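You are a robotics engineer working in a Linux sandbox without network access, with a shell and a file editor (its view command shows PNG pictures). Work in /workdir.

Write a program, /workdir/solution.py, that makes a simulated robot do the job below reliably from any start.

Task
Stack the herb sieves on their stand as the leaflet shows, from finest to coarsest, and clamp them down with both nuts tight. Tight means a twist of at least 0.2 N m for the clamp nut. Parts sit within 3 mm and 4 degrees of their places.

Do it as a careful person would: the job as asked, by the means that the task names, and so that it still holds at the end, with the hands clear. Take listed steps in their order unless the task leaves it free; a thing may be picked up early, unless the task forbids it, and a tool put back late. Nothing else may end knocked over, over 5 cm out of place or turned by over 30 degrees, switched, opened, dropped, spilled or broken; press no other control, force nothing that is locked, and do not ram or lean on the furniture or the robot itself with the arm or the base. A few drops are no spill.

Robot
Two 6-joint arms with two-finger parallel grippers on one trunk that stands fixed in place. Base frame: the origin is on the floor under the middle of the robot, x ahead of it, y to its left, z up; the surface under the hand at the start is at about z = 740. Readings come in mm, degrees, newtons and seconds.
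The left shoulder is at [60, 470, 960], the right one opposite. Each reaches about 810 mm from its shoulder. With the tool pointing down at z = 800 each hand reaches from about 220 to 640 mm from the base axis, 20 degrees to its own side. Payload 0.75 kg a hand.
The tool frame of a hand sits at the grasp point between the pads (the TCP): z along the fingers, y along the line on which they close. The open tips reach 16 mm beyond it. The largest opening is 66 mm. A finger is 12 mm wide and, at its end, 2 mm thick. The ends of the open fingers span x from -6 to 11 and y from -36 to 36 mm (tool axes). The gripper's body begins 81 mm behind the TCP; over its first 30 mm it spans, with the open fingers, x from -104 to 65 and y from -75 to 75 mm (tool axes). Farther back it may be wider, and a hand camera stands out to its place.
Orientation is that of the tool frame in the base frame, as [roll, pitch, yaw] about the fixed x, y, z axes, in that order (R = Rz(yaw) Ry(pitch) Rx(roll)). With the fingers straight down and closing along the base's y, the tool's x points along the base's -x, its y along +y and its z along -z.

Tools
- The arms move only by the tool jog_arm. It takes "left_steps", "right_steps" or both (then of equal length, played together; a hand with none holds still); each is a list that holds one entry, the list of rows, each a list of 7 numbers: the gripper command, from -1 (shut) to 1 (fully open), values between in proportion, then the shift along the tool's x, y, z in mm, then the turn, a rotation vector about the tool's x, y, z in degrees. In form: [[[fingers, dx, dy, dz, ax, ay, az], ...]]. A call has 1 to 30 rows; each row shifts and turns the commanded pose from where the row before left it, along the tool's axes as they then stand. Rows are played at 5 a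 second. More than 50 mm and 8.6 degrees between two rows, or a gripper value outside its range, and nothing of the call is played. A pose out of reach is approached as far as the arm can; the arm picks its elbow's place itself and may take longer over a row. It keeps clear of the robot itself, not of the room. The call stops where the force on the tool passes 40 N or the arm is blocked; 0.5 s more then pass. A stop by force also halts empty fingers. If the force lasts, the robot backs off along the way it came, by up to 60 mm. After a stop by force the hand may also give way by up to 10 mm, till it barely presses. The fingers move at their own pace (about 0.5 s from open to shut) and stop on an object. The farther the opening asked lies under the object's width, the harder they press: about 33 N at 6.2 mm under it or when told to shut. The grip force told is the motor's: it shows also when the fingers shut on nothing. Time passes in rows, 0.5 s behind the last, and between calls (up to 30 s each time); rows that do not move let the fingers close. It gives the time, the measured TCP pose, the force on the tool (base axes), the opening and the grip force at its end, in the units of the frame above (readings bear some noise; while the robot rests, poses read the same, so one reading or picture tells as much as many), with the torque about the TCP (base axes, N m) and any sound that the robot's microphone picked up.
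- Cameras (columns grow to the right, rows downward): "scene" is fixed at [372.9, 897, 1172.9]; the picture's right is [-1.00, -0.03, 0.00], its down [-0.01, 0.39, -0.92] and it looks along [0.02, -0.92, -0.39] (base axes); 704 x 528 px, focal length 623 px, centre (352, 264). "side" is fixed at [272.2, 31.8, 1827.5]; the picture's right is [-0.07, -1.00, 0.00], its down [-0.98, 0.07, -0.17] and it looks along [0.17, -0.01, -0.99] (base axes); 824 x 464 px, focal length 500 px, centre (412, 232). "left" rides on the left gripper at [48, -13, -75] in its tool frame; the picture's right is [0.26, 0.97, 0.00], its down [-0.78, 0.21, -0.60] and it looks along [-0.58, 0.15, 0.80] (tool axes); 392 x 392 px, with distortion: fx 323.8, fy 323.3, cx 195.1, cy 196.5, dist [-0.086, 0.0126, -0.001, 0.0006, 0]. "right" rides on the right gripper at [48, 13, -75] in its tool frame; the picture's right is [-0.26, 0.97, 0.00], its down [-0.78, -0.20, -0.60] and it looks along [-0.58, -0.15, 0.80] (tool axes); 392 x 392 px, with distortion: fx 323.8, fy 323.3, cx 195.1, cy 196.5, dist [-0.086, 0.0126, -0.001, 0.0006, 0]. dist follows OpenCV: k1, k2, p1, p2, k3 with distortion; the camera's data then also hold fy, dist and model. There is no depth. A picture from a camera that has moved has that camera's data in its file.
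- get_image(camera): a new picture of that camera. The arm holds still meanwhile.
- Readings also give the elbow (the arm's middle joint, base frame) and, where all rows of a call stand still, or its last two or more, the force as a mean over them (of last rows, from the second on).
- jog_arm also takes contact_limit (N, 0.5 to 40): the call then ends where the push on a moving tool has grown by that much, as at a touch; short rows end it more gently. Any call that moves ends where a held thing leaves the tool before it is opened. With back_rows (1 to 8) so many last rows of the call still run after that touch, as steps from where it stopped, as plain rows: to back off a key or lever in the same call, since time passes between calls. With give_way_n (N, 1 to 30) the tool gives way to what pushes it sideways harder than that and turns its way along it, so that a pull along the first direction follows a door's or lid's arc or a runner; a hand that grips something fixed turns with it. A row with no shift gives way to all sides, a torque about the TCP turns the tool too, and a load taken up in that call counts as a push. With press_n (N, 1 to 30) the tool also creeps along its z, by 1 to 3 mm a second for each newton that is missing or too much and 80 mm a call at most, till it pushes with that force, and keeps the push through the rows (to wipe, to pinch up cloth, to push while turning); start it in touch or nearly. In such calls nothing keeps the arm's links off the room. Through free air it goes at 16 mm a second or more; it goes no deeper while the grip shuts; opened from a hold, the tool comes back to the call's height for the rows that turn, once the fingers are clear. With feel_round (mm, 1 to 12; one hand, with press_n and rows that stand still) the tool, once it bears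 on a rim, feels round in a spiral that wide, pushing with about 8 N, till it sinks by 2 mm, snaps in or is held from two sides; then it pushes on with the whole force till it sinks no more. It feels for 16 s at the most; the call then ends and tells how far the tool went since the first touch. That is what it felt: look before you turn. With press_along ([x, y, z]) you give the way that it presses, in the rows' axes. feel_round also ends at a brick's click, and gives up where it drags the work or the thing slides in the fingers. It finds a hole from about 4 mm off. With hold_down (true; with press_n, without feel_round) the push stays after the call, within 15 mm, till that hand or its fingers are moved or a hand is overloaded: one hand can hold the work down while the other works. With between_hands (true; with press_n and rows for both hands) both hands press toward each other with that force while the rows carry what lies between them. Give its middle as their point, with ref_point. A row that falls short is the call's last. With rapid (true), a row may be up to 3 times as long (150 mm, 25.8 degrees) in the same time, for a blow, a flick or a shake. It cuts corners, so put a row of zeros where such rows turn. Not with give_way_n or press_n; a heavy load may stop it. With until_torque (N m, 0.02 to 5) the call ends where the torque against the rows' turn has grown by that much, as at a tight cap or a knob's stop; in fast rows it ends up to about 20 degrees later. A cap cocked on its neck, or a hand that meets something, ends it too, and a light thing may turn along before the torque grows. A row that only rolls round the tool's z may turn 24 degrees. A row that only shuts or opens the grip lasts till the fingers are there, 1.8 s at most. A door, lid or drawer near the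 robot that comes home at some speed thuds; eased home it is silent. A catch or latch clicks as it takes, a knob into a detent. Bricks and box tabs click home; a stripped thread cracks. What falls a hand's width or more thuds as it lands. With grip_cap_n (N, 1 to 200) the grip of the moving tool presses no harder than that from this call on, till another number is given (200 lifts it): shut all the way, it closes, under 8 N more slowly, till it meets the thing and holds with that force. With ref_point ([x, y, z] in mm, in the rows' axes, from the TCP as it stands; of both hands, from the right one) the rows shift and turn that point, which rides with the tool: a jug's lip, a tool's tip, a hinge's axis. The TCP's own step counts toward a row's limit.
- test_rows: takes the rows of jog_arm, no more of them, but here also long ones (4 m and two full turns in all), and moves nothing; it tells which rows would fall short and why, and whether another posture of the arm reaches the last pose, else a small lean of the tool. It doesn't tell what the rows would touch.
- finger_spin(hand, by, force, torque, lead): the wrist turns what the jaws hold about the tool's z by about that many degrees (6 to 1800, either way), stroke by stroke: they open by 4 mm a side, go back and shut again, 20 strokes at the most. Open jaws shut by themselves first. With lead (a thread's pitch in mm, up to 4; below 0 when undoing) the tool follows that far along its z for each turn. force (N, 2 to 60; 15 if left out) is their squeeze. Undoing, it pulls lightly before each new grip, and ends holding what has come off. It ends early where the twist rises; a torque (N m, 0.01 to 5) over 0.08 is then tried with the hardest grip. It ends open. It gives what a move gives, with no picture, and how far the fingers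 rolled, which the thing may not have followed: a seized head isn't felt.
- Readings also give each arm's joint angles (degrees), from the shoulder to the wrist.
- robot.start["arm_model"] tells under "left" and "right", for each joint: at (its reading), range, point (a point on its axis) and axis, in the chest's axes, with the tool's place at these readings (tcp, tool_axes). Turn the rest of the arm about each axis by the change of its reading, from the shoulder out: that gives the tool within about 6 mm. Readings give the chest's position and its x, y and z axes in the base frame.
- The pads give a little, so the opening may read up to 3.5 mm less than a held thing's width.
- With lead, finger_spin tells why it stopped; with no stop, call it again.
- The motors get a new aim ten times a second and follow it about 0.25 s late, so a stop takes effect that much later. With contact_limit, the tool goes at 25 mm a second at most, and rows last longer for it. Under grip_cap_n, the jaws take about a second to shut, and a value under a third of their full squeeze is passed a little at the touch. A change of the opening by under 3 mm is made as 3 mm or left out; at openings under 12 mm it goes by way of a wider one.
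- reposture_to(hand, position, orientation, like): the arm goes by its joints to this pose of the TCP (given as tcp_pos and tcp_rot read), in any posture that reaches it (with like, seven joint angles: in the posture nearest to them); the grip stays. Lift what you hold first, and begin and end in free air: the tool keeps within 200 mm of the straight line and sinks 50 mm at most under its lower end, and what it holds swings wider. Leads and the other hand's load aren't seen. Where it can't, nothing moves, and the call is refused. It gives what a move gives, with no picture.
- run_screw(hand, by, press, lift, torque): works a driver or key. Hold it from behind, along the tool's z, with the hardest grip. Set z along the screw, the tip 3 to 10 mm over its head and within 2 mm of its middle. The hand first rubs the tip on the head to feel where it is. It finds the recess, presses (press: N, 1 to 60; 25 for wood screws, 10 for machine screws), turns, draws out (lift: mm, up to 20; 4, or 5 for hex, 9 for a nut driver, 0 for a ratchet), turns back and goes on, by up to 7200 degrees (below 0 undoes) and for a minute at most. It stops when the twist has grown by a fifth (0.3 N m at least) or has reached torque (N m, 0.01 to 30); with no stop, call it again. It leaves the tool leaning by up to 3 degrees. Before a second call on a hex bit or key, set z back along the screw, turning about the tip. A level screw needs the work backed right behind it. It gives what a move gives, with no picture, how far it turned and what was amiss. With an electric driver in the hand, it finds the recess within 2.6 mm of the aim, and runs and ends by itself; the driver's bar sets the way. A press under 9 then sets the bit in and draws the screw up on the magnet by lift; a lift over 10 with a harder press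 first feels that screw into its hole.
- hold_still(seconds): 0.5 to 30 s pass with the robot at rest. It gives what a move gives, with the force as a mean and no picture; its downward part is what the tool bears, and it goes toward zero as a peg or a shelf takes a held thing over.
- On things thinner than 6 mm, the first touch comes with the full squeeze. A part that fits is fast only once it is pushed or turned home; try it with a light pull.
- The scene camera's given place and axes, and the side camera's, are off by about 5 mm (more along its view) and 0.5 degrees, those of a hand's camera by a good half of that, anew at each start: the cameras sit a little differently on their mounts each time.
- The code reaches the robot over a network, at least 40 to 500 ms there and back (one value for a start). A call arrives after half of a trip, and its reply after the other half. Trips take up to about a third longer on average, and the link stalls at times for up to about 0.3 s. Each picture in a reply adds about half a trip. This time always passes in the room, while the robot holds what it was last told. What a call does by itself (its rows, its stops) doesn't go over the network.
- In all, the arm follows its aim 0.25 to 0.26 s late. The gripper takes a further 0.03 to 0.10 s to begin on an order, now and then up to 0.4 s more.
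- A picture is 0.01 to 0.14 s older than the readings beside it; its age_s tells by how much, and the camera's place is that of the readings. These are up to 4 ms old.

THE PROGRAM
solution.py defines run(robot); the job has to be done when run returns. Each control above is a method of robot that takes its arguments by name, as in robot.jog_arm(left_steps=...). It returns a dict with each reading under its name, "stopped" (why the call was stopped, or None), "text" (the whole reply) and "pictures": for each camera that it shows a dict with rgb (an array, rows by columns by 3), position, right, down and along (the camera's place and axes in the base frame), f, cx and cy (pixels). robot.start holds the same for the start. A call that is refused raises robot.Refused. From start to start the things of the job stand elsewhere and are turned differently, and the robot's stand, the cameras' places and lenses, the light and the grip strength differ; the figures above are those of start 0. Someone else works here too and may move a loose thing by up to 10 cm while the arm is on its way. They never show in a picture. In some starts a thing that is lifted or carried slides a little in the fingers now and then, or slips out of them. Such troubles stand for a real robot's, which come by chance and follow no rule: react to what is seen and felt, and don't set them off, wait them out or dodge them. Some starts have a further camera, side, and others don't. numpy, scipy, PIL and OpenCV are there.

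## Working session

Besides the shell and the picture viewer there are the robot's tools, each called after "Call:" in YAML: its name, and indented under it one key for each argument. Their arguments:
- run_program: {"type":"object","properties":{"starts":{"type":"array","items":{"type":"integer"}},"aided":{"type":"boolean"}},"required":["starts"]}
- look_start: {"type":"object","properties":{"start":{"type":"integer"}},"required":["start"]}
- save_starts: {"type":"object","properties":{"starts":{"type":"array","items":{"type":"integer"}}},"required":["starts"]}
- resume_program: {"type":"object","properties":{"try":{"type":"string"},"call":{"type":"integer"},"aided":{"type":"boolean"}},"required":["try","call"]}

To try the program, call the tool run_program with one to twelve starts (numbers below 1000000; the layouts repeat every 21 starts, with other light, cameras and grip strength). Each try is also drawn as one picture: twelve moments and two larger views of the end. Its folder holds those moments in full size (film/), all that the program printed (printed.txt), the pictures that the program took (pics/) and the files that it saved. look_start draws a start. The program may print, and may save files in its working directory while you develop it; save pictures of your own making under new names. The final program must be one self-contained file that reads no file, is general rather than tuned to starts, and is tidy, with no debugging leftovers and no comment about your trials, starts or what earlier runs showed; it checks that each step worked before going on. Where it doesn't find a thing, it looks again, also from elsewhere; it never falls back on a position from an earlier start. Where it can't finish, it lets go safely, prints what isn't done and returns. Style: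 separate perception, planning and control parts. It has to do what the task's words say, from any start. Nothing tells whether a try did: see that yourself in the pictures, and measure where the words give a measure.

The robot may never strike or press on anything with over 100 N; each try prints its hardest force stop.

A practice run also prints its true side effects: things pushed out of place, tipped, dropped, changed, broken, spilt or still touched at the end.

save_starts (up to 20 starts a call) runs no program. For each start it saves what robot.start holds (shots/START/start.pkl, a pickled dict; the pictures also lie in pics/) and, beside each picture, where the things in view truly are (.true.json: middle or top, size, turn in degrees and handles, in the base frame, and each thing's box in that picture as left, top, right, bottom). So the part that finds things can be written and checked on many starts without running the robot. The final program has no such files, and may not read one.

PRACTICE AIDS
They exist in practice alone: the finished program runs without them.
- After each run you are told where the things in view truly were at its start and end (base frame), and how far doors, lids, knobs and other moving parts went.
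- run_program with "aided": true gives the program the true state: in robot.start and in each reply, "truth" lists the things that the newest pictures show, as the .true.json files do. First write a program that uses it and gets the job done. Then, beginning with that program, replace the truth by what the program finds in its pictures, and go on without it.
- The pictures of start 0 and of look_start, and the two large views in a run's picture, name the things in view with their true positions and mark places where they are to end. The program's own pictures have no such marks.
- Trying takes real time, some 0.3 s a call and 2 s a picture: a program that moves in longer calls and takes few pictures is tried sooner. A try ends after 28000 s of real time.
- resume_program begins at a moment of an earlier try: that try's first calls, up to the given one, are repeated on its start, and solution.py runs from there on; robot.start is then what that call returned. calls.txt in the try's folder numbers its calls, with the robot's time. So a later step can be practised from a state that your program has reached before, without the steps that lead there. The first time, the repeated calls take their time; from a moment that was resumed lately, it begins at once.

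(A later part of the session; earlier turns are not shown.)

```bash
cd /workdir && cat src/p2_plan.py
```

```text
# ---------------------------------------------------------------------------------------------
# Planning: the arm's kinematics and shape
# ---------------------------------------------------------------------------------------------

JOINT_AXES = (2, 1, 1, 0, 1, 0)
JOINT_LOW = np.array([-150.0, -60.0, 17.0, -120.0, 8.0, -165.0])
JOINT_HIGH = np.array([150.0, 69.7, 165.0, 120.0, 120.0, 165.0])
JOINT_SPARE = np.array([3.0, 0.6, 13.0, 8.0, 3.0, 8.0])  # what plans keep free for corrections
LINKS = [np.eye(4), np.eye(4),
         turn(1, ELBOW_SET) @ shift(z=UPPER_ARM) @ turn(1, -ELBOW_SET - 90), shift(x=FOREARM), np.eye(4), np.eye(4)]
FLANGE = turn(1, 90)
TOOL_DOWN = np.diag([-1.0, 1.0, -1.0, 1.0])
GAZE = unit(np.array([-0.42, 0.12, 0.9]))  # from the left camera through the gap between the open fingers


def tool_pose(place, heading, tilt):
    """The tool with its closing axis level. It points down, and by tilt outwards along heading."""
    return shift(*place) @ turn(2, heading) @ turn(1, -tilt) @ TOOL_DOWN


def joint_frames(shoulder, joints):
    frames = [shift(*shoulder)]
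    for link, axis, angle in zip(LINKS, JOINT_AXES, joints):
        frames.append(frames[-1] @ link @ turn(axis, angle))
    return frames[1:]


def forward(shoulder, joints):
    return joint_frames(shoulder, joints)[-1] @ FLANGE @ shift(z=HAND)


def backward(shoulder, tool):
    """The joints that bring the tool to a pose, with elbow and wrist bent the usual way; None if too far."""
    wrist = tool[:3, 3] - HAND * tool[:3, 2] - shoulder
    distance = np.linalg.norm(wrist)
    if not 60 < distance < UPPER_ARM + FOREARM - 0.5:
        return None
    at_shoulder = math.degrees(math.acos((UPPER_ARM ** 2 + distance ** 2 - FOREARM ** 2) / (2 * UPPER_ARM * distance)))
    at_elbow = math.degrees(math.acos((UPPER_ARM ** 2 + FOREARM ** 2 - distance ** 2) / (2 * UPPER_ARM * FOREARM)))
    swing = bearing(wrist)
    lift = math.degrees(math.acos(wrist[2] / distance)) - at_shoulder - ELBOW_SET
    bend = 180 - at_elbow + ELBOW_SET
    rest = (turn(2, swing) @ turn(1, lift + bend - 90)).T @ tool @ FLANGE.T
    return np.array([swing, lift, bend, bearing([-rest[2, 0], rest[1, 0]]),
                     math.degrees(math.acos(np.clip(rest[0, 0], -1, 1))), bearing([rest[0, 2], rest[0, 1]])])


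def finger_balls(opening):
    """Balls (x, y, z, radius) that fill the fingers, in the tool's frame."""
    balls = []
    for z in (13.5, 8, 1, -8, -19, -32, -46, -58):
        front, back, thickness = finger_section(z)
        radius = min(thickness / 2, 14.0)
        balls += [(x, side * (opening / 2 + radius), z, radius + 0.5)
                  for x in (front + radius, back - radius) for side in (1, -1)]
    return np.array(balls)


def body_balls(side):
    """Balls that fill the rest of the hand: the rail, both cameras and the wrist."""
    balls = [(x, y, -83, 18) for x in (-8, 8) for y in range(-60, 61, 20)]
    balls += [(x, y, -98, 13) for x in (-25, 25) for y in (-30, 0, 30)]
    balls += [(53, -13 * side, -80, 17), (32, -8 * side, -88, 10), (-50, 0, -128, 18), (-8, 0, -120, 35)]
    balls += [(-5, 0, -160, 43), (0, 0, -200, 43)] + [(x, y, z, 23) for x, z in ((-100, -118), (-78, -126)) for y in (-8, 8)]
    return np.array(balls, float)


def part_balls(kind):
    """Balls that fill a carried part, in its own frame."""
    if kind == "nut":
        return np.array([(0, 0, 9, 13.0)])
    if kind == "bar":
        return np.array([(x, 0, 25, 12.0) for x in range(-68, 69, 17)] + [(x, 0, 11, 12.0) for x in (-25, 25)])
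    return np.c_[circle(RING_RADIUS - 12, 12.0, 12)[0], np.full(12, 13.0)]


def moved_balls(matrix, balls):
    return np.c_[transform(matrix, balls[:, :3]), balls[:, 3]]


class Kinematics:
    """One arm's true geometry: the nominal one with the errors that the calibration finds."""

    def __init__(self, side, chest, mount):
        self.side, self.nominal_shoulder = side, chest + SHOULDER * [1, side, 1]
        self.base = Slack(20, 10, 10, 0, 0, 0)
        self.zeros = [Slack(0, 0, 0, *np.eye(3)[axis] * spread) for axis, spread in zip(JOINT_AXES, (1, 0.7, 0.7, 4, 4, 4))]
        self.mount = [Slack(2.5, 2.5, 2.5, 0.3, 0.3, 0.3), mount]
        self.body = body_balls(side)

    def slacks(self):
        return [self.base, *self.zeros, self.mount[0]]

    def shoulder(self):
        return self.nominal_shoulder + self.base.value[:3]

    def offsets(self):
        return np.array([zero.value[3 + axis] for zero, axis in zip(self.zeros, JOINT_AXES)])

    def chain(self, read_joints, read_tool, play):
        """The chain to the tool for one reading. Play is the slack that the calibration leaves in that posture."""
        chain = [shift(*self.nominal_shoulder), self.base]
        for link, axis, angle, zero in zip(LINKS, JOINT_AXES, read_joints, self.zeros):
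            chain += [link @ turn(axis, angle), zero]
        finer = inverse(forward(self.nominal_shoulder, read_joints)) @ read_tool
        return chain + [FLANGE, play, shift(z=HAND) @ finer]

    def tool(self, joints):
        return forward(self.shoulder(), joints)

    def solve(self, tool, spare=0.0):
        """The true joints for a tool pose, or None where they would come within spare of their limits."""
        joints = backward(self.shoulder(), tool)
        if joints is None:
            return None
        read = joints - self.offsets()
        return joints if (read > JOINT_LOW + spare).all() and (read < JOINT_HIGH - spare).all() else None

    def nearest(self, tool):
        """The true joints for a tool pose, drawn in a little if it is just out of reach."""
        inward = unit(self.shoulder() - transform(tool, (0, 0, -HAND)))
        for back in range(16):
            joints = self.solve(shift(*inward * back) @ tool)
            if joints is not None:
                return joints
        raise Failure("an arm cannot reach far enough")

    def balls(self, joints, opening, load=None):
        """The balls of the fingers with their load (balls in the tool's frame), and those of the hand and arm."""
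        frames = joint_frames(self.shoulder(), joints)
        tool = frames[-1] @ FLANGE @ shift(z=HAND)
        shoulder, elbow, wrist = (frames[k][:3, 3] for k in (1, 2, 3))
        limbs = [(*(wrist + (elbow - wrist) * t), 44 if t < 0.4 else 34) for t in np.linspace(0.15, 1, 7)]
        limbs += [(*(elbow + (shoulder - elbow) * t), 34) for t in (0.15, 0.3, 0.45, 0.6)]
        fingers = finger_balls(opening) if load is None else np.vstack([finger_balls(opening), load])
        return moved_balls(tool, fingers), np.vstack([moved_balls(tool, self.body), limbs])

    def gazing(self, target, distance, heading, tilt):
        """The tool pose from which the hand's camera sees a point between the fingers."""
        tool = tool_pose((0, 0, 0), heading, tilt)
        ahead = compose(self.mount)[:3, 3] + GAZE * [1, self.side, 1] * distance
        return shift(*(target - transform(tool, ahead))) @ tool


# ---------------------------------------------------------------------------------------------
# Planning: what stands in the way, and paths round it
# ---------------------------------------------------------------------------------------------

CELL = 10.0
GRID = np.stack(np.meshgrid(np.arange(150, 1000, CELL), np.arange(-900, 900, CELL), indexing="ij"), -1)
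PLATFORM_FRONT, PLATFORM_DROP = 195.0, 122.0  # the robot's platform, from the base axis and under the shoulders
OPEN_GROUND = 430.0  # nothing tall stands nearer to the robot than this
TALL, LEAN = 280.0, 0.35  # the leaflet's height, and how far at least it leans back for each mm of that


def cell_of(places):
    cells = np.round((np.asarray(places)[..., :2] - GRID[0, 0]) / CELL).astype(int)
    return tuple(np.moveaxis(np.clip(cells, 0, np.array(GRID.shape[:2]) - 1), -1, 0))


class Thing:
    def __init__(self, kind, place):
        self.kind, self.place = kind, place
        self.aim = None if kind in ("stand", "nut") else shift(z=LEVELS[kind])  # its pose on the stand, to be
        self.seat, self.lost = None, False  # and that pose once it is there
        self.failed = collections.Counter()  # how often each arm and grip has failed to bring it there

    def on_table(self):
        return self.place[2, 3] < TABLE + SKIRT_HEIGHT

    def posts(self):
        """Upright cylinders (x, y, radius, top) that cover the thing."""
        if self.kind == "bar":
            posts = [(x, 0, 15, BAR_TOP) for x in range(-70, 71, 14)]
        elif self.kind == "stand":
            posts = [(x, y, 26, PLATE_TOP + 2) for x in range(-57, 58, 19) for y in (-30, 30)]
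            posts += [(side * x, y, radius, PLATE_TOP + 2) for x, y, radius in ((57, 0, 26), (73, 46, 11), (73, -46, 11)) for side in (1, -1)]
            posts += [(0, 0, SEAT_RADIUS, SEAT_TOP)] + [(x, 0, ROD_RADIUS, ROD_TOP) for x in (-ROD_OFFSET, ROD_OFFSET)]
        elif self.kind == "lid":
            posts = [(0, 0, RING_RADIUS, LID_TOP), (0, 0, KNOB_RADIUS, KNOB_TOP)]
        else:
            posts = [(0, 0, NUT_RADIUS, NUT_HEIGHT) if self.kind == "nut" else (0, 0, RING_RADIUS, RING_HEIGHT)]
        posts = np.array(posts, float)
        return np.c_[transform(level(self.place), posts[:, :3] * [1, 1, 0])[:, :2], posts[:, 2], posts[:, 3] + self.place[2, 3]]


def posts_of(things):
    return np.vstack([thing.posts() for thing in things] + [[(-1e4, 0, 1, 0)]])


def gap_to_posts(balls, posts):
    aside = np.hypot(balls[:, None, 0] - posts[:, 0], balls[:, None, 1] - posts[:, 1]) - posts[:, 2]
    above = balls[:, None, 2] - posts[:, 3]
    return (np.where((aside > 0) & (above > 0), np.hypot(aside, above), np.maximum(aside, above)) - balls[:, None, 3]).min()


def gap_between(balls, others):
    return (np.linalg.norm(balls[:, None, :3] - others[:, :3], axis=2) - balls[:, None, 3] - others[:, 3]).min()


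class World:
    """The things found so far, and which of the table is known to be clear."""

    def __init__(self):
        self.things = []
        self.to_edge, self.to_tall = None, None  # distances over the grid, once the table is mapped
        self.keep_clear = []  # where the stand is to pass

    def one(self, kind):
        return next((thing for thing in self.things if thing.kind == kind), None)

    def stack(self):
        """The things on the stand, from the top down."""
        return sorted((thing for thing in self.things if thing.seat is not None), key=lambda thing: -thing.seat[2, 3])

    def place_stand(self, place):
        self.one("stand").place = level(place)
        for thing in self.stack():
            thing.place = level(place) @ thing.seat

    def with_stand_at(self, place):
        """The world as it will be once the stand is at another place."""
        later = copy.copy(self)
        later.things = [copy.copy(thing) if thing.kind == "stand" or thing.seat is not None else thing for thing in self.things]
        later.place_stand(place)
        return later

    def map_table(self, views):
        """Takes for table what was seen as wood or lies by a known thing. The rest may be tall, like the leaflet."""
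        floor = np.dstack([GRID, np.full(GRID.shape[:2], TABLE)])
        clear = np.zeros(GRID.shape[:2], bool)
        for view in views:
            pixels, ahead = view.pixels(floor), transform(inverse(compose(view.chain)), floor)[..., 2] > 50
            clear |= ahead & view.shows(pixels) & (sample(cv2.blur(view.map("wood"), (5, 5)), pixels) > 0.7)
        for x, y, radius, _ in posts_of(self.things):
            clear |= np.hypot(GRID[..., 0] - x, GRID[..., 1] - y) < radius + 15
        unknown = ndimage.binary_opening(np.pad(~clear, 4, constant_values=True), np.ones((7, 7)))[4:-4, 4:-4]
        self.to_edge = ndimage.distance_transform_edt(~unknown) * CELL
        tall = unknown & (GRID[..., 0] > OPEN_GROUND)
        self.to_tall = (ndimage.distance_transform_edt(~tall) - ndimage.distance_transform_edt(tall)) * CELL

    def room(self, without):
        """Over the grid, how far it is to the nearest thing or to the table's edge."""
        posts = posts_of([thing for thing in self.things + self.keep_clear if thing is not without])
        room = (np.linalg.norm(GRID[:, :, None] - posts[:, :2], axis=3) - posts[:, 2]).min(2)
        return np.minimum(room, np.minimum(self.to_edge - CELL, GRID[..., 0] - PLATFORM_FRONT - 30))


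class Space:
    """The room that one arm has: the world and the other arm, less the things that its fingers are to touch."""

    def __init__(self, world, model, others, opening, load=None, touching=None, carried=None):
        self.world, self.model, self.others, self.opening, self.load = world, model, others, opening, load
        things = [thing for thing in world.things if thing is not carried]
        self.posts = posts_of(things)
        rods = self.posts[self.posts[:, 2] == ROD_RADIUS]
        self.finger_posts = np.vstack([posts_of([thing for thing in things if thing not in (touching or ())]), rods])
        self.touches_table = touching is not None

    def gap(self, joints, loaded=True):
        """The least distance of the arm from anything."""
        fingers, body = self.model.balls(joints, self.opening, self.load if loaded else None)
        balls = np.vstack([fingers, body])
        low = body if self.touches_table else balls
        platform = np.maximum(balls[:, 0] - PLATFORM_FRONT, balls[:, 2] - self.model.nominal_shoulder[2] + PLATFORM_DROP)
        heights = balls[:, 2:3] - TABLE
        tall = np.maximum(self.world.to_tall[cell_of(balls[:, :2] - heights * [LEAN, 0])], heights[:, 0] - TALL)
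        gaps = [gap_to_posts(fingers, self.finger_posts), gap_to_posts(body, self.posts), (low[:, 2] - low[:, 3]).min() - TABLE,
                (np.minimum(platform - 10, tall) - balls[:, 3]).min()]
        if self.others is not None:
            gaps.append(gap_between(balls, self.others) - 15)
        return min(gaps)

    def cost(self, tools, least=4.0):
        """How awkward a series of tool poses is; infinite if one is out of reach or too near to something.

        At the first pose the load is where it belongs, and may touch.
        """
        postures = [self.model.solve(tool, JOINT_SPARE) for tool in tools]
        if any(joints is None for joints in postures):
            return math.inf
        gap = math.inf
        for joints in postures:
            gap = min(gap, self.gap(joints, loaded=joints is not postures[0]))
            if gap < least:
                return math.inf
        _, lift, bend, roll, pitch, spin = postures[0]
        strain = np.array([1.8 * ramp(lift, 61, 69), 2.2 * ramp(bend, 62, 30), ramp(pitch, 35, 11), roll / 90, spin / 170])
        return strain @ strain + 3 * ramp(gap, 24, 0) ** 2

    def travel(self, start, end):
        """About how far the hand moves between two postures."""
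        return float(np.linalg.norm((end - start) * [9, 8, 6, 2.5, 3.5, 2]))

    def route(self, start, goal, margin=22.0):
        """The postures to pass on a clear way from start to goal, or None."""
        ends = [(joints, self.gap(joints) - 2) for joints in (start, goal)]

        def clear(a, b):
            for t in np.linspace(0, 1, int(self.travel(a, b) / 18) + 2)[1:]:
                joints = a + (b - a) * t
                if self.gap(joints) < min(margin, *(gap + 0.12 * self.travel(end, joints) for end, gap in ends)):
                    return False
            return True

        if clear(start, goal):
            return [goal]
        nodes = [start, goal] + self.detours(start, goal)
        reached, edges = {}, [(0.0, 0.0, 0, 0)]
        while edges:
            _, length, node, before = heapq.heappop(edges)
            if node in reached or (node and not clear(nodes[before], nodes[node])):
                continue
            reached[node] = reached[before] + [nodes[node]] if node else []
            if node == 1:
                return reached[node]
            for other, joints in enumerate(nodes):
                total = length + self.travel(nodes[node], joints) + 40
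                if other not in reached:
                    heapq.heappush(edges, (total + self.travel(joints, goal), total, other, node))
        return self.route(start, goal, margin / 2) if margin > 10 else None

    def detours(self, start, goal):
        """Postures above, behind and beside the start, the goal and the middle of the way."""
        postures = []
        for joints in (start, goal, (start + goal) / 2):
            tool = self.model.tool(joints)
            inward = unit((self.model.shoulder() - tool[:3, 3]) * [1, 1, 0])
            ways = inward, [-1, 0, 0], [0, self.model.side, 0]
            for way, back, up in itertools.product(ways, (0, 60, 150), (0, 40, 100, 180, 270)):
                posture = self.model.solve(shift(*np.multiply(way, back)) @ shift(z=up) @ tool)
                if posture is not None and (back or (up and way is inward)) and self.gap(posture) > 10:
                    postures.append(posture)
        return postures


# ---------------------------------------------------------------------------------------------
# Planning: grips
# ---------------------------------------------------------------------------------------------

GRASPS = {  # height of the fingertips, the part's top, the gripped width and the opening to come with
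    "ring": (12.0, RING_HEIGHT, RING_RADIUS - RING_BORE, 22.0),
    "lid": (LID_TOP + 3.5, KNOB_TOP, 2 * KNOB_RADIUS, 42.0),
    "bar": (BEAM_BOTTOM - 4, BAR_TOP, BAR_WIDTH, 46.0),
    "nut": (5.0, NUT_HEIGHT, 2 * NUT_RADIUS, 46.0)}
TILTS = (0, 10, 20, 28, 35, 41, 46, 51, 56)
LIFT = 50.0
UPWARD = [(0, 0, 22, 0), (0, 0, LIFT, 0)]
ENTRIES = {"bar": ROD_TOP - LEVELS["bar"] - BEAM_BOTTOM, "nut": ROD_TOP - LEVELS["nut"]}  # how far they slide down the rods
AWKWARD = 4.5  # a move that costs more is worth a change of hands


class Grip:
    """How a hand holds a kind of part. The side tells which wall of a ring is pinched, or puts a bar's grip off its middle."""

    def __init__(self, kind, tilt, side):
        self.kind, self.tilt, self.side = kind, tilt, side
        floor, top, self.width, self.opening = GRASPS.get(kind, GRASPS["ring"])
        tool = tool_pose((0, 0, 0), 0, tilt)
        z = np.linspace(FINGER_TIP, -30, 47)
        edges = transform(tool, np.vstack([np.c_[x, 0 * z, z] for x in finger_section(z)[:2]]))
        lowest = edges[edges[:, 2].argmin()]
        patch = edges[edges[:, 2] < lowest[2] + top - floor, 0]
        if kind in GRASPS:
            ahead, aside = (lowest[0] - 2) * ramp(tilt, 0, 30) + side * BAR_LENGTH / 5, 0
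        else:
            ahead, aside = (patch.min() + patch.max()) / 2, side * (RING_RADIUS + RING_BORE) / 2
        self.tool = shift(-ahead, -aside, floor - lowest[2]) @ tool
        self.cost = (tilt / 60) ** 2 + 1.5 * side * (kind == "bar")

    def at(self, place, heading):
        """The tool's pose on a part that stands at a place."""
        return level(place, place[2, 3]) @ turn(2, heading - yaw_of(place)) @ self.tool

    def load(self):
        return moved_balls(inverse(self.tool), part_balls(self.kind))

    def headings(self, model, place):
        if self.kind == "bar":
            return [yaw_of(place), yaw_of(place) + 180]
        if self.kind == "nut" and place[2, 3] > TABLE + BAR_TOP:  # the other hand is to look between the fingers
            return [bearing(model.shoulder() * [1, -1, 1] - place[:3, 3])]
        return bearing(place[:3, 3] - model.shoulder()) + np.arange(-72, 73, 8)

    def best(self, space, place, way):
        """The least awkward heading at a place, as (cost, tool pose). The way holds the steps off that pose."""
        tools = [self.at(place, heading) for heading in self.headings(space.model, place)]
        options = [(space.cost([tool] + [off(tool, step) for step in way]), tool) for tool in tools]
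        return min(options, key=lambda option: option[0])

    def way_down(self):
        """The way to a part on the table. It begins where the hand's camera sees all of the part."""
        return UPWARD + [(0, 0, LIFT, 0.9 * self.tilt)]


def grips_for(kind, mounting):
    """A nut is mounted from straight above, so that the wrist can turn it, and the bar by its middle."""
    tilts = (0,) if kind == "nut" and mounting else TILTS
    sides = (1, -1) if kind not in GRASPS else (0, 1) if kind == "bar" and not mounting else (0,)
    return [Grip(kind, tilt, side) for tilt in tilts for side in sides]


def off(tool, step):
    """A tool pose after a step: a shift in base axes, and a way back against its heading."""
    x, y, z, back = step
    return shift(x - back * tool[1, 1], y + back * tool[0, 1], z) @ tool


def way_in(kind, stand):
    """The steps off its seat that a part passes. The round parts come in between the rods, the others over them."""
    if kind in CLAMP:
        return [(0, 0, ENTRIES[kind] + up, 0) for up in (13, 32)]
    (x, y, _), up = stand[:3, 1] * -np.sign(stand[0, 1]), max(30, 120 - LEVELS[kind])
    return [(0, 0, 22, 0), (50 * x, 50 * y, 11 + up / 2, 0), (100 * x, 100 * y, up, 0)]


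class Move:
    """A plan to take a part from where it stands to a place: the arm, its grip and the tool's pose at both ends."""

    def __init__(self, cost, arm, grip, pick, drop, way):
        self.cost, self.arm, self.grip, self.pick, self.drop, self.way = cost, arm, grip, pick, drop, way

    def waypoints(self):
        return [off(self.drop, step) for step in self.way]

    def balls(self):
        """The room that the arm takes up at the drop and on its way there."""
        model, postures = self.arm.model, [self.arm.model.solve(tool) for tool in [self.drop] + self.waypoints()]
        return np.vstack([balls for joints in postures for balls in model.balls(joints, self.grip.opening, self.grip.load())])


def plan_move(world, arms, thing, place, way, onto=()):
    """The easiest way to take a thing to a place with one grip. Its cost is infinite if there is none."""
    moves, under = [Move(math.inf, *[None] * 5)], [thing] + ([] if thing.on_table() else world.stack() + [world.one("stand")])
    for arm, grip in itertools.product(arms, grips_for(thing.kind, mounting=bool(onto))):
        cost, pick = grip.best(Space(world, arm.model, None, grip.opening, touching=under), thing.place, grip.way_down())
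        if cost < math.inf:
            space = Space(world, arm.model, None, grip.opening, grip.load(), touching=onto, carried=thing)
            more, drop = grip.best(space, place, way)
            cost += more + grip.cost + 0.7 * thing.failed[arm.name, grip.tilt, grip.side]
            moves.append(Move(cost, arm, grip, pick, drop, way))
    return min(moves, key=lambda move: move.cost)


def plan_mounting(world, arms, thing):
    stand = world.one("stand")
    return plan_move(world, arms, thing, stand.place @ thing.aim, way_in(thing.kind, stand.place), world.stack() + [stand])


def free_places(world, thing, near, yaws):
    """Places on the table where a thing can stand, some way apart, the nearest to a point first."""
    room, places = world.room(without=thing), []
    for yaw in yaws:
        posts = Thing(thing.kind, standing(0, 0, yaw=yaw)).posts()
        spots, chosen = GRID[np.all([room[cell_of(GRID + (x, y))] > radius + 20 for x, y, radius, _ in posts], axis=0)], []
        for spot in spots[np.argsort(np.linalg.norm(spots - near, axis=1))]:
            if len(chosen) < 30 and all(math.dist(spot, other) > 45 for other in chosen):
                chosen.append(spot)
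        places += [standing(*spot, yaw=yaw) for spot in chosen]
    return sorted(places, key=lambda place: math.dist(place[:2, 3], near))


def plan_spot(space, thing, grip, tool):
    """The nearest place where a held thing can be stood on the table."""
    for place in free_places(space.world, thing, tool[:2, 3], [yaw_of(tool @ inverse(grip.tool))]):
        if grip.best(space, place, UPWARD)[0] < AWKWARD:
            return place
    raise Failure(f"there is no room to set the {thing.kind} down")


def handy_spot(world, thing):
    """About where a thing should stand to be mounted: beside the stand, and a nut on the side of its rod."""
    target = world.one("stand").place @ thing.aim
    return np.array([400.0, 200 * np.sign((target if thing.kind == "nut" else thing.place)[1, 3])])


def trouble(world, arms, thing):
    """How hard it is to mount a thing from where it stands. If no hand can, that grows with the way still to go."""
    return min(plan_mounting(world, arms, thing).cost, 4 * AWKWARD + math.dist(thing.place[:2, 3], handy_spot(world, thing)) / 10)


def plan_relay(world, later, arms, thing):
    """A move to a free spot from which a thing will later be easier to mount, or None if none is worth it."""
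    here, best = thing.place, None
    limit = math.inf if in_the_way(world, thing) else trouble(later, arms, thing)
    for place in free_places(world, thing, handy_spot(later, thing), (90, 45, 135, 0) if thing.kind == "bar" else (0,)):
        if limit < AWKWARD:
            break
        thing.place = place
        onward = trouble(later, arms, thing) + 1
        thing.place = here
        move = plan_move(world, arms, thing, place, UPWARD) if onward < limit else None
        if move and move.cost + onward < limit:
            best, limit = move, move.cost + onward
    return best


# ---------------------------------------------------------------------------------------------
# Planning: hands on the rods
# ---------------------------------------------------------------------------------------------

STATION = (375.0, 0.0)  # here each hand reaches the top of its own rod from straight above
ROD_OPENING, ROD_WAY = 28.0, (0, 0, 0, 55)
ROD_GRIPS = ((70, 55), (70, 60), (85, 50), (85, 55), (85, 62), (85, 70), (105, 50), (105, 70))  # height and tilt


def own_rod(arm, stand):
    """The foot of the rod on an arm's side, in the stand's frame."""
    return shift(x=ROD_OFFSET * arm.model.side * np.sign(stand[1, 0]))


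def plan_rod_grip(world, arm, places):
    """The tool's pose in the stand's frame that best holds the arm's own rod at all these places of the stand, or None."""
    stand = world.one("stand").place
    grips = [own_rod(arm, stand) @ tool_pose((0, 0, height), -heading * arm.model.side - yaw_of(stand), tilt) @ shift(-PAD_MIDDLE, 0, -6)
             for height, tilt in ROD_GRIPS for heading in range(35, 111, 5)]
    costs = np.array([grip[2, 3] / 50 for grip in grips])
    for place in places:
        later = world.with_stand_at(place)
        space = Space(later, arm.model, None, ROD_OPENING, touching=[thing for thing in later.stack() if thing.kind in CLAMP])
        for index in np.flatnonzero(costs < math.inf):
            costs[index] += space.cost([place @ grips[index], off(place @ grips[index], ROD_WAY)])
    return grips[costs.argmin()] if costs.min() < math.inf else None


def track(start, goal, count=8):
    """The places that the stand passes on its way over the table."""
    return [between(start, goal, t) for t in np.linspace(0, 1, count)]


def plan_haul(world, arms, goal):
    """The farthest place on the way to a goal that the stand can be drawn to without a change of grips, and those grips."""
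    start = world.one("stand").place
    for place in track(start, goal, 5)[:0:-1]:
        grips = {arm: plan_rod_grip(world, arm, track(start, place, 3)) for arm in arms}
        if all(grip is not None for grip in grips.values()):
            return place, grips
    raise Failure("the hands cannot get at the rods")


def stand_between(grips, before):
    """Where the stand is, judged by the hands that hold its rods with these grips."""
    left, right = (transform(arm.tool() @ inverse(grip) @ own_rod(arm, before), (0, 0, grip[2, 3])) for arm, grip in grips.items())
    return standing(*(left + right)[:2] / 2, yaw=yaw_of(before) + wrap(bearing(left - right) - yaw_of(before), 180))


def over_nut(place, heading, centre=0.0):
    """The tool's pose that takes a nut on its rod deep between the fingers, so far along the pads."""
    return tool_pose(transform(place, (0, 0, FINGER_TIP + 2.5)), heading, 0) @ shift(-centre)


def in_the_way(world, thing):
    mine, posts = thing.posts(), posts_of(world.keep_clear)
    return (np.linalg.norm(mine[:, None, :2] - posts[:, :2], axis=2) - mine[:, None, 2] - posts[:, 2]).min() < 10


def plan_gaze(space, target, distance, tilts, swings=range(-60, 61, 15)):
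    """The easiest tool pose from which the hand's camera sees a point, or None. Swings are off the arm's own line."""
    ahead = bearing(target - space.model.shoulder())
    tools = [space.model.gazing(target, distance, ahead + swing * space.model.side, tilt) for swing in swings for tilt in tilts]
    costs = [space.cost([tool], least=20.0) for tool in tools]
    return tools[int(np.argmin(costs))] if min(costs) < math.inf else None
```

```bash
cd /workdir && sed -n 1,330p src/p1_see.py
```

```text
# ---------------------------------------------------------------------------------------------
# Perception: colours, outlines and the fit of outlines to pictures
# ---------------------------------------------------------------------------------------------

WOOD_FROM_GREY = np.array([0.18, -0.35])  # log(R/G) and log(B/G) of the table, less those of grey
PAINTS = {  # hue, its half range and the least saturation, in the same log colour plane
    "red": (-9, 22, 0.55), "orange": (-55, 14, 0.75), "yellow": (-84, 12, 0.68),
    "green": (-140, 35, 0.3), "blue": (140, 35, 0.28), "purple": (52, 35, 0.28)}
GAMMA = 2.2


def log_colour(rgb):
    logs = np.log(cv2.GaussianBlur(rgb.astype(np.float32), (0, 0), 0.9) + 4)
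    return logs[..., 0] - logs[..., 1], logs[..., 2] - logs[..., 1], logs.max(-1)


def wood_colour(images):
    """The commonest wood-like colour in one camera's images. It gives that camera's colour cast."""
    reds, blues = np.arange(0.06, 0.44, 0.01), np.arange(-0.68, -0.24, 0.01)
    counts = 0
    for image in images:
        red, blue, light = log_colour(image)
        lit = light > math.log(50)
        counts = counts + np.histogram2d(red[lit], blue[lit], [reds, blues])[0]
    i, j = np.unravel_index(ndimage.gaussian_filter(counts, 1.5).argmax(), counts.shape)
    return np.array([reds[i], blues[j]]) + 0.005


def sample(image, pixels):
    """Bilinear samples of an image at an array of pixel places."""
    flat = np.clip(pixels, -1e4, 1e4).astype(np.float32).reshape(-1, 2)
    count = len(flat)
    flat = np.vstack([flat, np.zeros((512 - count % 512, 2), np.float32)]).reshape(-1, 512, 2)
    values = cv2.remap(image, flat, None, cv2.INTER_LINEAR, borderMode=cv2.BORDER_REPLICATE)
    return values.reshape((-1,) + image.shape[2:])[:count].reshape(pixels.shape[:-1] + image.shape[2:])


class Slack:
    """A small unknown correction of a pose (shift, rotation vector), with the spread expected of each part."""

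    def __init__(self, *spread):
        self.spread = np.array(spread, float)
        self.value = np.zeros(6)


def matrix_of(link):
    return nudge(link.value) if isinstance(link, Slack) else link


def compose(chain):
    """The pose at the end of a chain of fixed poses and slacks."""
    matrix = np.eye(4)
    for link in chain:
        matrix = matrix @ matrix_of(link)
    return matrix


class View:
    """One picture, with its lens, the chain that leads to its camera and its colour classes."""

    def __init__(self, picture, wood, hand, mount, opening):
        self.rgb, self.hand, self.chain, self.opening = picture["rgb"], hand, hand + mount, opening
        self.focal = np.array([picture["f"], picture.get("fy", picture["f"])])
        self.centre = np.array([picture["cx"], picture["cy"]])
        self.distortion = np.array(picture.get("dist", np.zeros(5)), float)
        self.size = np.array(self.rgb.shape[1::-1])
        red, blue, self.light = log_colour(self.rgb)
        self.red, self.blue = red - wood[0] + WOOD_FROM_GREY[0], blue - wood[1] + WOOD_FROM_GREY[1]
        on_wood = np.hypot(red - wood[0], blue - wood[1]) < 0.1
        self.light -= np.median(self.light[on_wood]) if on_wood.sum() > 500 else math.log(150)
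        self.linear = cv2.GaussianBlur((self.rgb.astype(np.float32) / 255) ** GAMMA, (0, 0), 0.6)
        self.maps = {}
        self.hidden = np.zeros(self.rgb.shape[:2], np.float32)
        self.hidden = self.behind(*(transform(compose(hand), finger_hull(opening, side)) for side in (1, -1))).hidden

    def behind(self, *hulls):
        """The same view, less what lies behind the convex hull of each set of points."""
        view = copy.copy(self)
        view.hidden = self.hidden.copy()
        for points in hulls:
            points = transform(inverse(compose(self.chain)), points)
            if (points[:, 2] > 12).any():
                corners = cv2.convexHull(np.round(self.project(points[points[:, 2] > 12])).astype(np.int32))
                cv2.polylines(cv2.fillConvexPoly(view.hidden, corners, 1.0), [corners], True, 1.0, 2)
        return view

    def map(self, name):
        """How well each pixel fits a colour class, from 0 to 1."""
        if name not in self.maps:
            saturation, lit = np.hypot(self.red, self.blue), ramp(self.light, -1.15, -0.75)
            if name == "dark":
                fits = (1 - lit) * ramp(saturation, 0.55, 0.35)
            elif name == "grey":
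                fits = lit * ramp(saturation, 0.27, 0.15)
            elif name == "wood":
                off = np.hypot(self.red - 0.2, (self.blue + 0.39) * 0.7)
                fits = ramp(off, 0.2, 0.11) * ramp(self.light, -1.5, -1.1)
            else:
                hue, width, least = PAINTS[name]
                off = np.abs(wrap(np.degrees(np.arctan2(self.blue, self.red)) - hue))
                fits = ramp(off, width + 4, width - 4) * ramp(saturation, least - 0.1, least + 0.1)
                fits = fits * ramp(self.light, -2.4, -1.9)
            self.maps[name] = fits.astype(np.float32)
        return self.maps[name]

    def project(self, points):
        """The pixels of points given in the camera's frame."""
        depth = np.maximum(points[..., 2], 1.0)
        x, y = points[..., 0] / depth, points[..., 1] / depth
        k1, k2, p1, p2, k3 = self.distortion
        r2 = np.minimum(x * x + y * y, 2.0)
        gain = 1 + r2 * (k1 + r2 * (k2 + r2 * k3))
        bent = [x * gain + 2 * p1 * x * y + p2 * (r2 + 2 * x * x), y * gain + p1 * (r2 + 2 * y * y) + 2 * p2 * x * y]
        return np.stack(bent, -1) * self.focal + self.centre

    def pixels(self, points):
        """The pixels of points given in the base frame."""
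        return self.project(transform(inverse(compose(self.chain)), points))

    def on_level(self, pixels, z):
        """Where the rays of pixels meet a level plane."""
        lens = np.array([[self.focal[0], 0, self.centre[0]], [0, self.focal[1], self.centre[1]], [0, 0, 1]])
        flat = cv2.undistortPoints(np.asarray(pixels, float).reshape(-1, 1, 2), lens, self.distortion)[:, 0]
        camera = compose(self.chain)
        rays = np.c_[flat, np.ones(len(flat))] @ camera[:3, :3].T
        return camera[:3, 3] + rays * (z - camera[2, 3]) / np.minimum(rays[:, 2:], -1e-3)

    def shows(self, pixels):
        return ((pixels > 2) & (pixels < self.size - 3)).all(-1) & (sample(self.hidden, pixels) < 0.5)


# A shape is a list of functions. Each takes the camera's place in the thing's frame and gives the points,
# tangents and outward directions of a piece of the outline, and the colour class just inside it (None: any).


def circle(radius, z, count):
    angles = (np.arange(count) + 0.5) * 2 * math.pi / count
    out = np.c_[np.cos(angles), np.sin(angles), np.zeros(count)]
    return out * radius + [0, 0, z], np.c_[-out[:, 1], out[:, 0], out[:, 2]], out


def segment(start, end, out, step=4.0):
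    start, end = np.array(start, float), np.array(end, float)
    count = max(2, int(np.linalg.norm(end - start) / step))
    points = start + (end - start) * ((np.arange(count) + 0.5) / count)[:, None]
    return points, np.tile(unit(end - start), (count, 1)), np.tile(np.array(out, float), (count, 1))


def joined(pieces, colour):
    pieces = pieces or [(np.zeros((0, 3)),) * 3]
    return tuple(np.vstack(arrays) for arrays in zip(*pieces)) + (colour,)


def line(start, end, out, colour, step=4.0):
    return lambda eye: segment(start, end, out, step) + (colour,)


def disc(radius, z, colour, count=72, at=(0, 0), hole=False):
    points, tangents, out = circle(radius, z, count)
    return lambda eye: (points + [*at, 0], tangents, -out if hole else out, colour)


def turned(rings, colour, count=72):
    """The round edges of a turned thing that lie on its silhouette. Rings are (radius, z)."""
    def piece(eye):
        pieces = []
        for radius, z in rings:
            points, tangents, out = circle(radius, z, count)
            across = unit(np.cross(tangents, points - eye))
            across *= np.sign((across * out).sum(1))[:, None]
            outermost = np.ones(count, bool)
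            for other_radius, other_z in rings:
                outermost &= (across * out).sum(1) * (other_radius - radius) + across[:, 2] * (other_z - z) < 1e-6
            pieces.append((points[outermost], tangents[outermost], across[outermost]))
        return joined(pieces, colour)
    return piece


def flanks(radius, low, high, colour, at=(0, 0), step=2.5):
    """The two straight sides of an upright cylinder."""
    def piece(eye):
        towards = eye[:2] - at
        if np.linalg.norm(towards) < radius * 1.05:
            return joined([], colour)
        half = math.degrees(math.acos(radius / np.linalg.norm(towards)))
        outs = [turn(2, bearing(towards) + side * half)[:3, 0] for side in (1, -1)]
        return joined([segment(out * radius + [*at, low], out * radius + [*at, high], out, step) for out in outs], colour)
    return piece


def block(length, width, low, high, colour):
    """The edges of a box that lie on its silhouette."""
    middle, half, axes = np.array([0, 0, (low + high) / 2]), np.array([length, width, high - low]) / 2, np.eye(3)

    def piece(eye):
        pieces, towards = [], eye - middle
        for i, a, b in itertools.product(range(3), (-1, 1), (-1, 1)):
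            j, k = (i + 1) % 3, (i + 2) % 3
            if (a * towards[j] > half[j]) != (b * towards[k] > half[k]):
                centre, along = middle + a * half[j] * axes[j] + b * half[k] * axes[k], (half[i] - 1) * axes[i]
                pieces.append(segment(centre - along, centre + along, a * axes[j] + b * axes[k]))
        return joined(pieces, colour)
    return piece


def near_arc(radius, z, colour, hole=False, within=math.inf):
    """The half of a round edge that faces the camera, if that is within a distance."""
    points, tangents, out = circle(radius, z, 96)

    def piece(eye):
        facing = (((eye - points) * out).sum(1) > 0) & (np.linalg.norm(eye) < within)
        return points[facing], tangents[facing], out[facing] * (-1 if hole else 1), colour
    return piece


WALL = [(RING_RADIUS - RIM_BEVEL, RING_HEIGHT), (RING_RADIUS, RING_HEIGHT - RIM_BEVEL), (RING_RADIUS, SKIRT_HEIGHT)]
SKIRT = [(SKIRT_RADIUS, SKIRT_BEVEL), (SKIRT_RADIUS - SKIRT_BEVEL, 0)]
COVER = [(RING_RADIUS, LID_EDGE), (RING_RADIUS, SKIRT_HEIGHT)]
KNOB = turned([(KNOB_RADIUS - 1.2, LID_TOP + 0.8), (KNOB_RADIUS, KNOB_TOP - 2.5), (KNOB_RADIUS - 2.5, KNOB_TOP)], "dark", 24)
PLATE = block(PLATE_LENGTH, PLATE_WIDTH, PLATE_BOTTOM, PLATE_TOP, "grey")
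SEAT = turned([(SEAT_RADIUS, PLATE_TOP), (SEAT_RADIUS, SEAT_TOP)], "dark")
SHAFT = [flanks(ROD_RADIUS, PLATE_TOP + 10, LEVELS["bar"] + BEAM_BOTTOM, None, step=4.0)]
THREAD = [flanks(ROD_RADIUS, LEVELS["bar"] + BAR_TOP, ROD_TOP - 2, None, step=2.0)]


def ring_outline(colour, skirt):
    return [turned(WALL + skirt, colour, 96), flanks(RING_RADIUS, SKIRT_HEIGHT + 1, RING_HEIGHT - 1, colour, step=1.5)]


def ring_edges(colour, skirt):
    """All the edges of a sieve or the pan that show from near by."""
    return ring_outline(colour, skirt) + [near_arc(RING_BORE, RING_HEIGHT, colour, hole=True), near_arc(*WALL[0], None, within=140)]


def lid_edges(skirt):
    return [turned(COVER + skirt, None, 96), near_arc(*COVER[0], None, within=140), KNOB]


SHAPES = {  # the outlines by which things are found on the table
    **{colour: ring_outline(colour, SKIRT) for colour in SIEVES},
    "pan": [disc(RING_RADIUS, RING_HEIGHT, "grey")],
    "lid": [disc(RING_RADIUS, LID_EDGE, "grey"), KNOB],
    "bar": [block(BAR_LENGTH, BAR_WIDTH, BEAM_BOTTOM, BAR_TOP, "dark")],
    "nut": [disc(NUT_RADIUS, KNURL_TOP, "grey", 36)],
    "stand": [PLATE, SEAT]}
DETAILS = {  # the edges by which they are measured from near by
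    **SHAPES, **{colour: ring_edges(colour, SKIRT) for colour in SIEVES}, "pan": ring_edges(None, SKIRT), "lid": lid_edges(SKIRT),
    "bar": [block(BAR_LENGTH, BAR_WIDTH, BEAM_BOTTOM, BAR_TOP, None)]
           + [disc(BAR_BORE, BAR_TOP, None, 16, (x, 0), hole=True) for x in (ROD_OFFSET, -ROD_OFFSET)],
    "nut": [turned([(COLLAR_RADIUS, 0), (NUT_RADIUS, KNURL_BOTTOM), (NUT_RADIUS, KNURL_TOP), (NUT_RADIUS - 0.9, NUT_HEIGHT)], None, 48),
            flanks(NUT_RADIUS, KNURL_BOTTOM, KNURL_TOP, None, step=1.5), near_arc(NUT_RADIUS, KNURL_TOP, "grey"),
            disc(NUT_BORE, NUT_HEIGHT, None, 36, hole=True)]}
NESTED = {  # those that are left of them in the stack
    **DETAILS, **{colour: ring_edges(colour, []) for colour in SIEVES}, "pan": ring_edges(None, []), "lid": lid_edges([])}


def finger_section(z):
    """A finger's front edge, back edge (tool x) and thickness at a place along the tool."""
    return -2.4 - 0.35 * (FINGER_TIP - z), 7.2 + 0.21 * (FINGER_TIP - z), 3.0 + 0.41 * (FINGER_TIP - z)


def finger_hull(opening, side):
    """Points that enclose one finger, with a little margin, in the tool's frame."""
    z = np.linspace(FINGER_TIP + 0.7, -58.0, 16)
    front, back, thickness = finger_section(z)
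    return np.vstack([np.c_[x, side * (opening / 2 + y) + 0 * z, z]
                      for x in (front - 0.8, back + 0.8) for y in (-0.7, thickness + 3)])


def finger_shape(opening):
    """The two long edges of each finger that the hand's own camera sees against the table."""
    edges = [((-3.3, 0.45, 13.4), (-18.5, 4.6, -30.2), (-1, -1, 0)), ((7.8, 6.6, 12.8), (17.2, 24.9, -32.0), (1, 1, 0))]
    aside = np.array([0, opening / 2, 0])
    return [line((start + aside) * mirror, (end + aside) * mirror, out * mirror, "finger", 2.0)
            for start, end, out in edges for mirror in np.array([[1, 1, 1], [1, -1, 1]])]


class Sighting:
    """A shape at the end of a chain, as one view shows it."""

    def __init__(self, view, shape, chain):
        self.view, self.shape, self.chain = view, shape, chain
        self.points, self.expected = np.zeros((0, 3)), 0

    def in_camera(self):
        return inverse(compose(self.view.chain)) @ compose(self.chain)

    def outline(self):
        """Each piece's points, their pixels and the outward directions in the picture, and its colour class."""
        relative, view = self.in_camera(), self.view
        eye = inverse(relative)[:3, 3]
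        for piece in self.shape:
            points, tangents, out, colour = piece(eye)
            across = unit(np.cross(tangents, points - eye))
            across *= np.sign((across * out).sum(1))[:, None]
            pixels, ahead, beside = (view.project(transform(relative, points + 0.1 * d)) for d in (0, tangents, across))
            normals = unit((ahead - pixels)[:, ::-1] * [-1, 1])
            normals *= np.sign((normals * (beside - pixels)).sum(1))[:, None]
            front = transform(relative, points)[:, 2] > 15
            yield points[front], pixels[front], normals[front], colour

    def corners(self):
        """The outline's points in the base frame."""
        return transform(compose(self.chain), np.vstack([piece[0] for piece in self.outline()]))

    def probe(self, width):
        """Looks across the outline, up to width pixels each way, for edges with the right colour inside.

        Gives the points' pixels, and for each point and offset the exact offset, quality and contrast of an edge there.
        """
        view, pieces = self.view, []
        offsets = np.arange(-width - 2.5, width + 2.51, 0.5)
        for points, pixels, normals, colour in self.outline():
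            shown = view.shows(pixels)
            points, pixels, normals = points[shown], pixels[shown], normals[shown]
            probes = pixels[:, None] + normals[:, None] * offsets[:, None]
            colours = sample(view.linear, probes)
            slope = np.linalg.norm(colours[:, 2:] - colours[:, :-2], axis=2)[:, 3:-3]
            before, peak, after = slope[:, :-2], slope[:, 1:-1], slope[:, 2:]
            contrast = peak / (np.linalg.norm(colours, axis=2)[:, 5:-5] + 0.02)
            quality = (peak >= before) * (peak > after) * ramp(contrast, 0.02, 0.08) * view.shows(probes[:, 5:-5])
            if colour:
                member = sample(view.map(colour), probes)
                quality = quality * (member[:, :-10] + member[:, 2:-8]) * (2 - member[:, 10:] - member[:, 8:-2]) / 4
            exact = offsets[5:-5] + np.clip(0.25 * (before - after) / np.minimum(before - 2 * peak + after, -1e-9), -0.3, 0.3)
            pieces.append((points, normals, pixels, exact, quality, contrast))
        self.points, self.normals, *found = (np.concatenate(arrays) for arrays in zip(*pieces))
        self.edges, self.expected = found[0], len(self.points)
        return found
```

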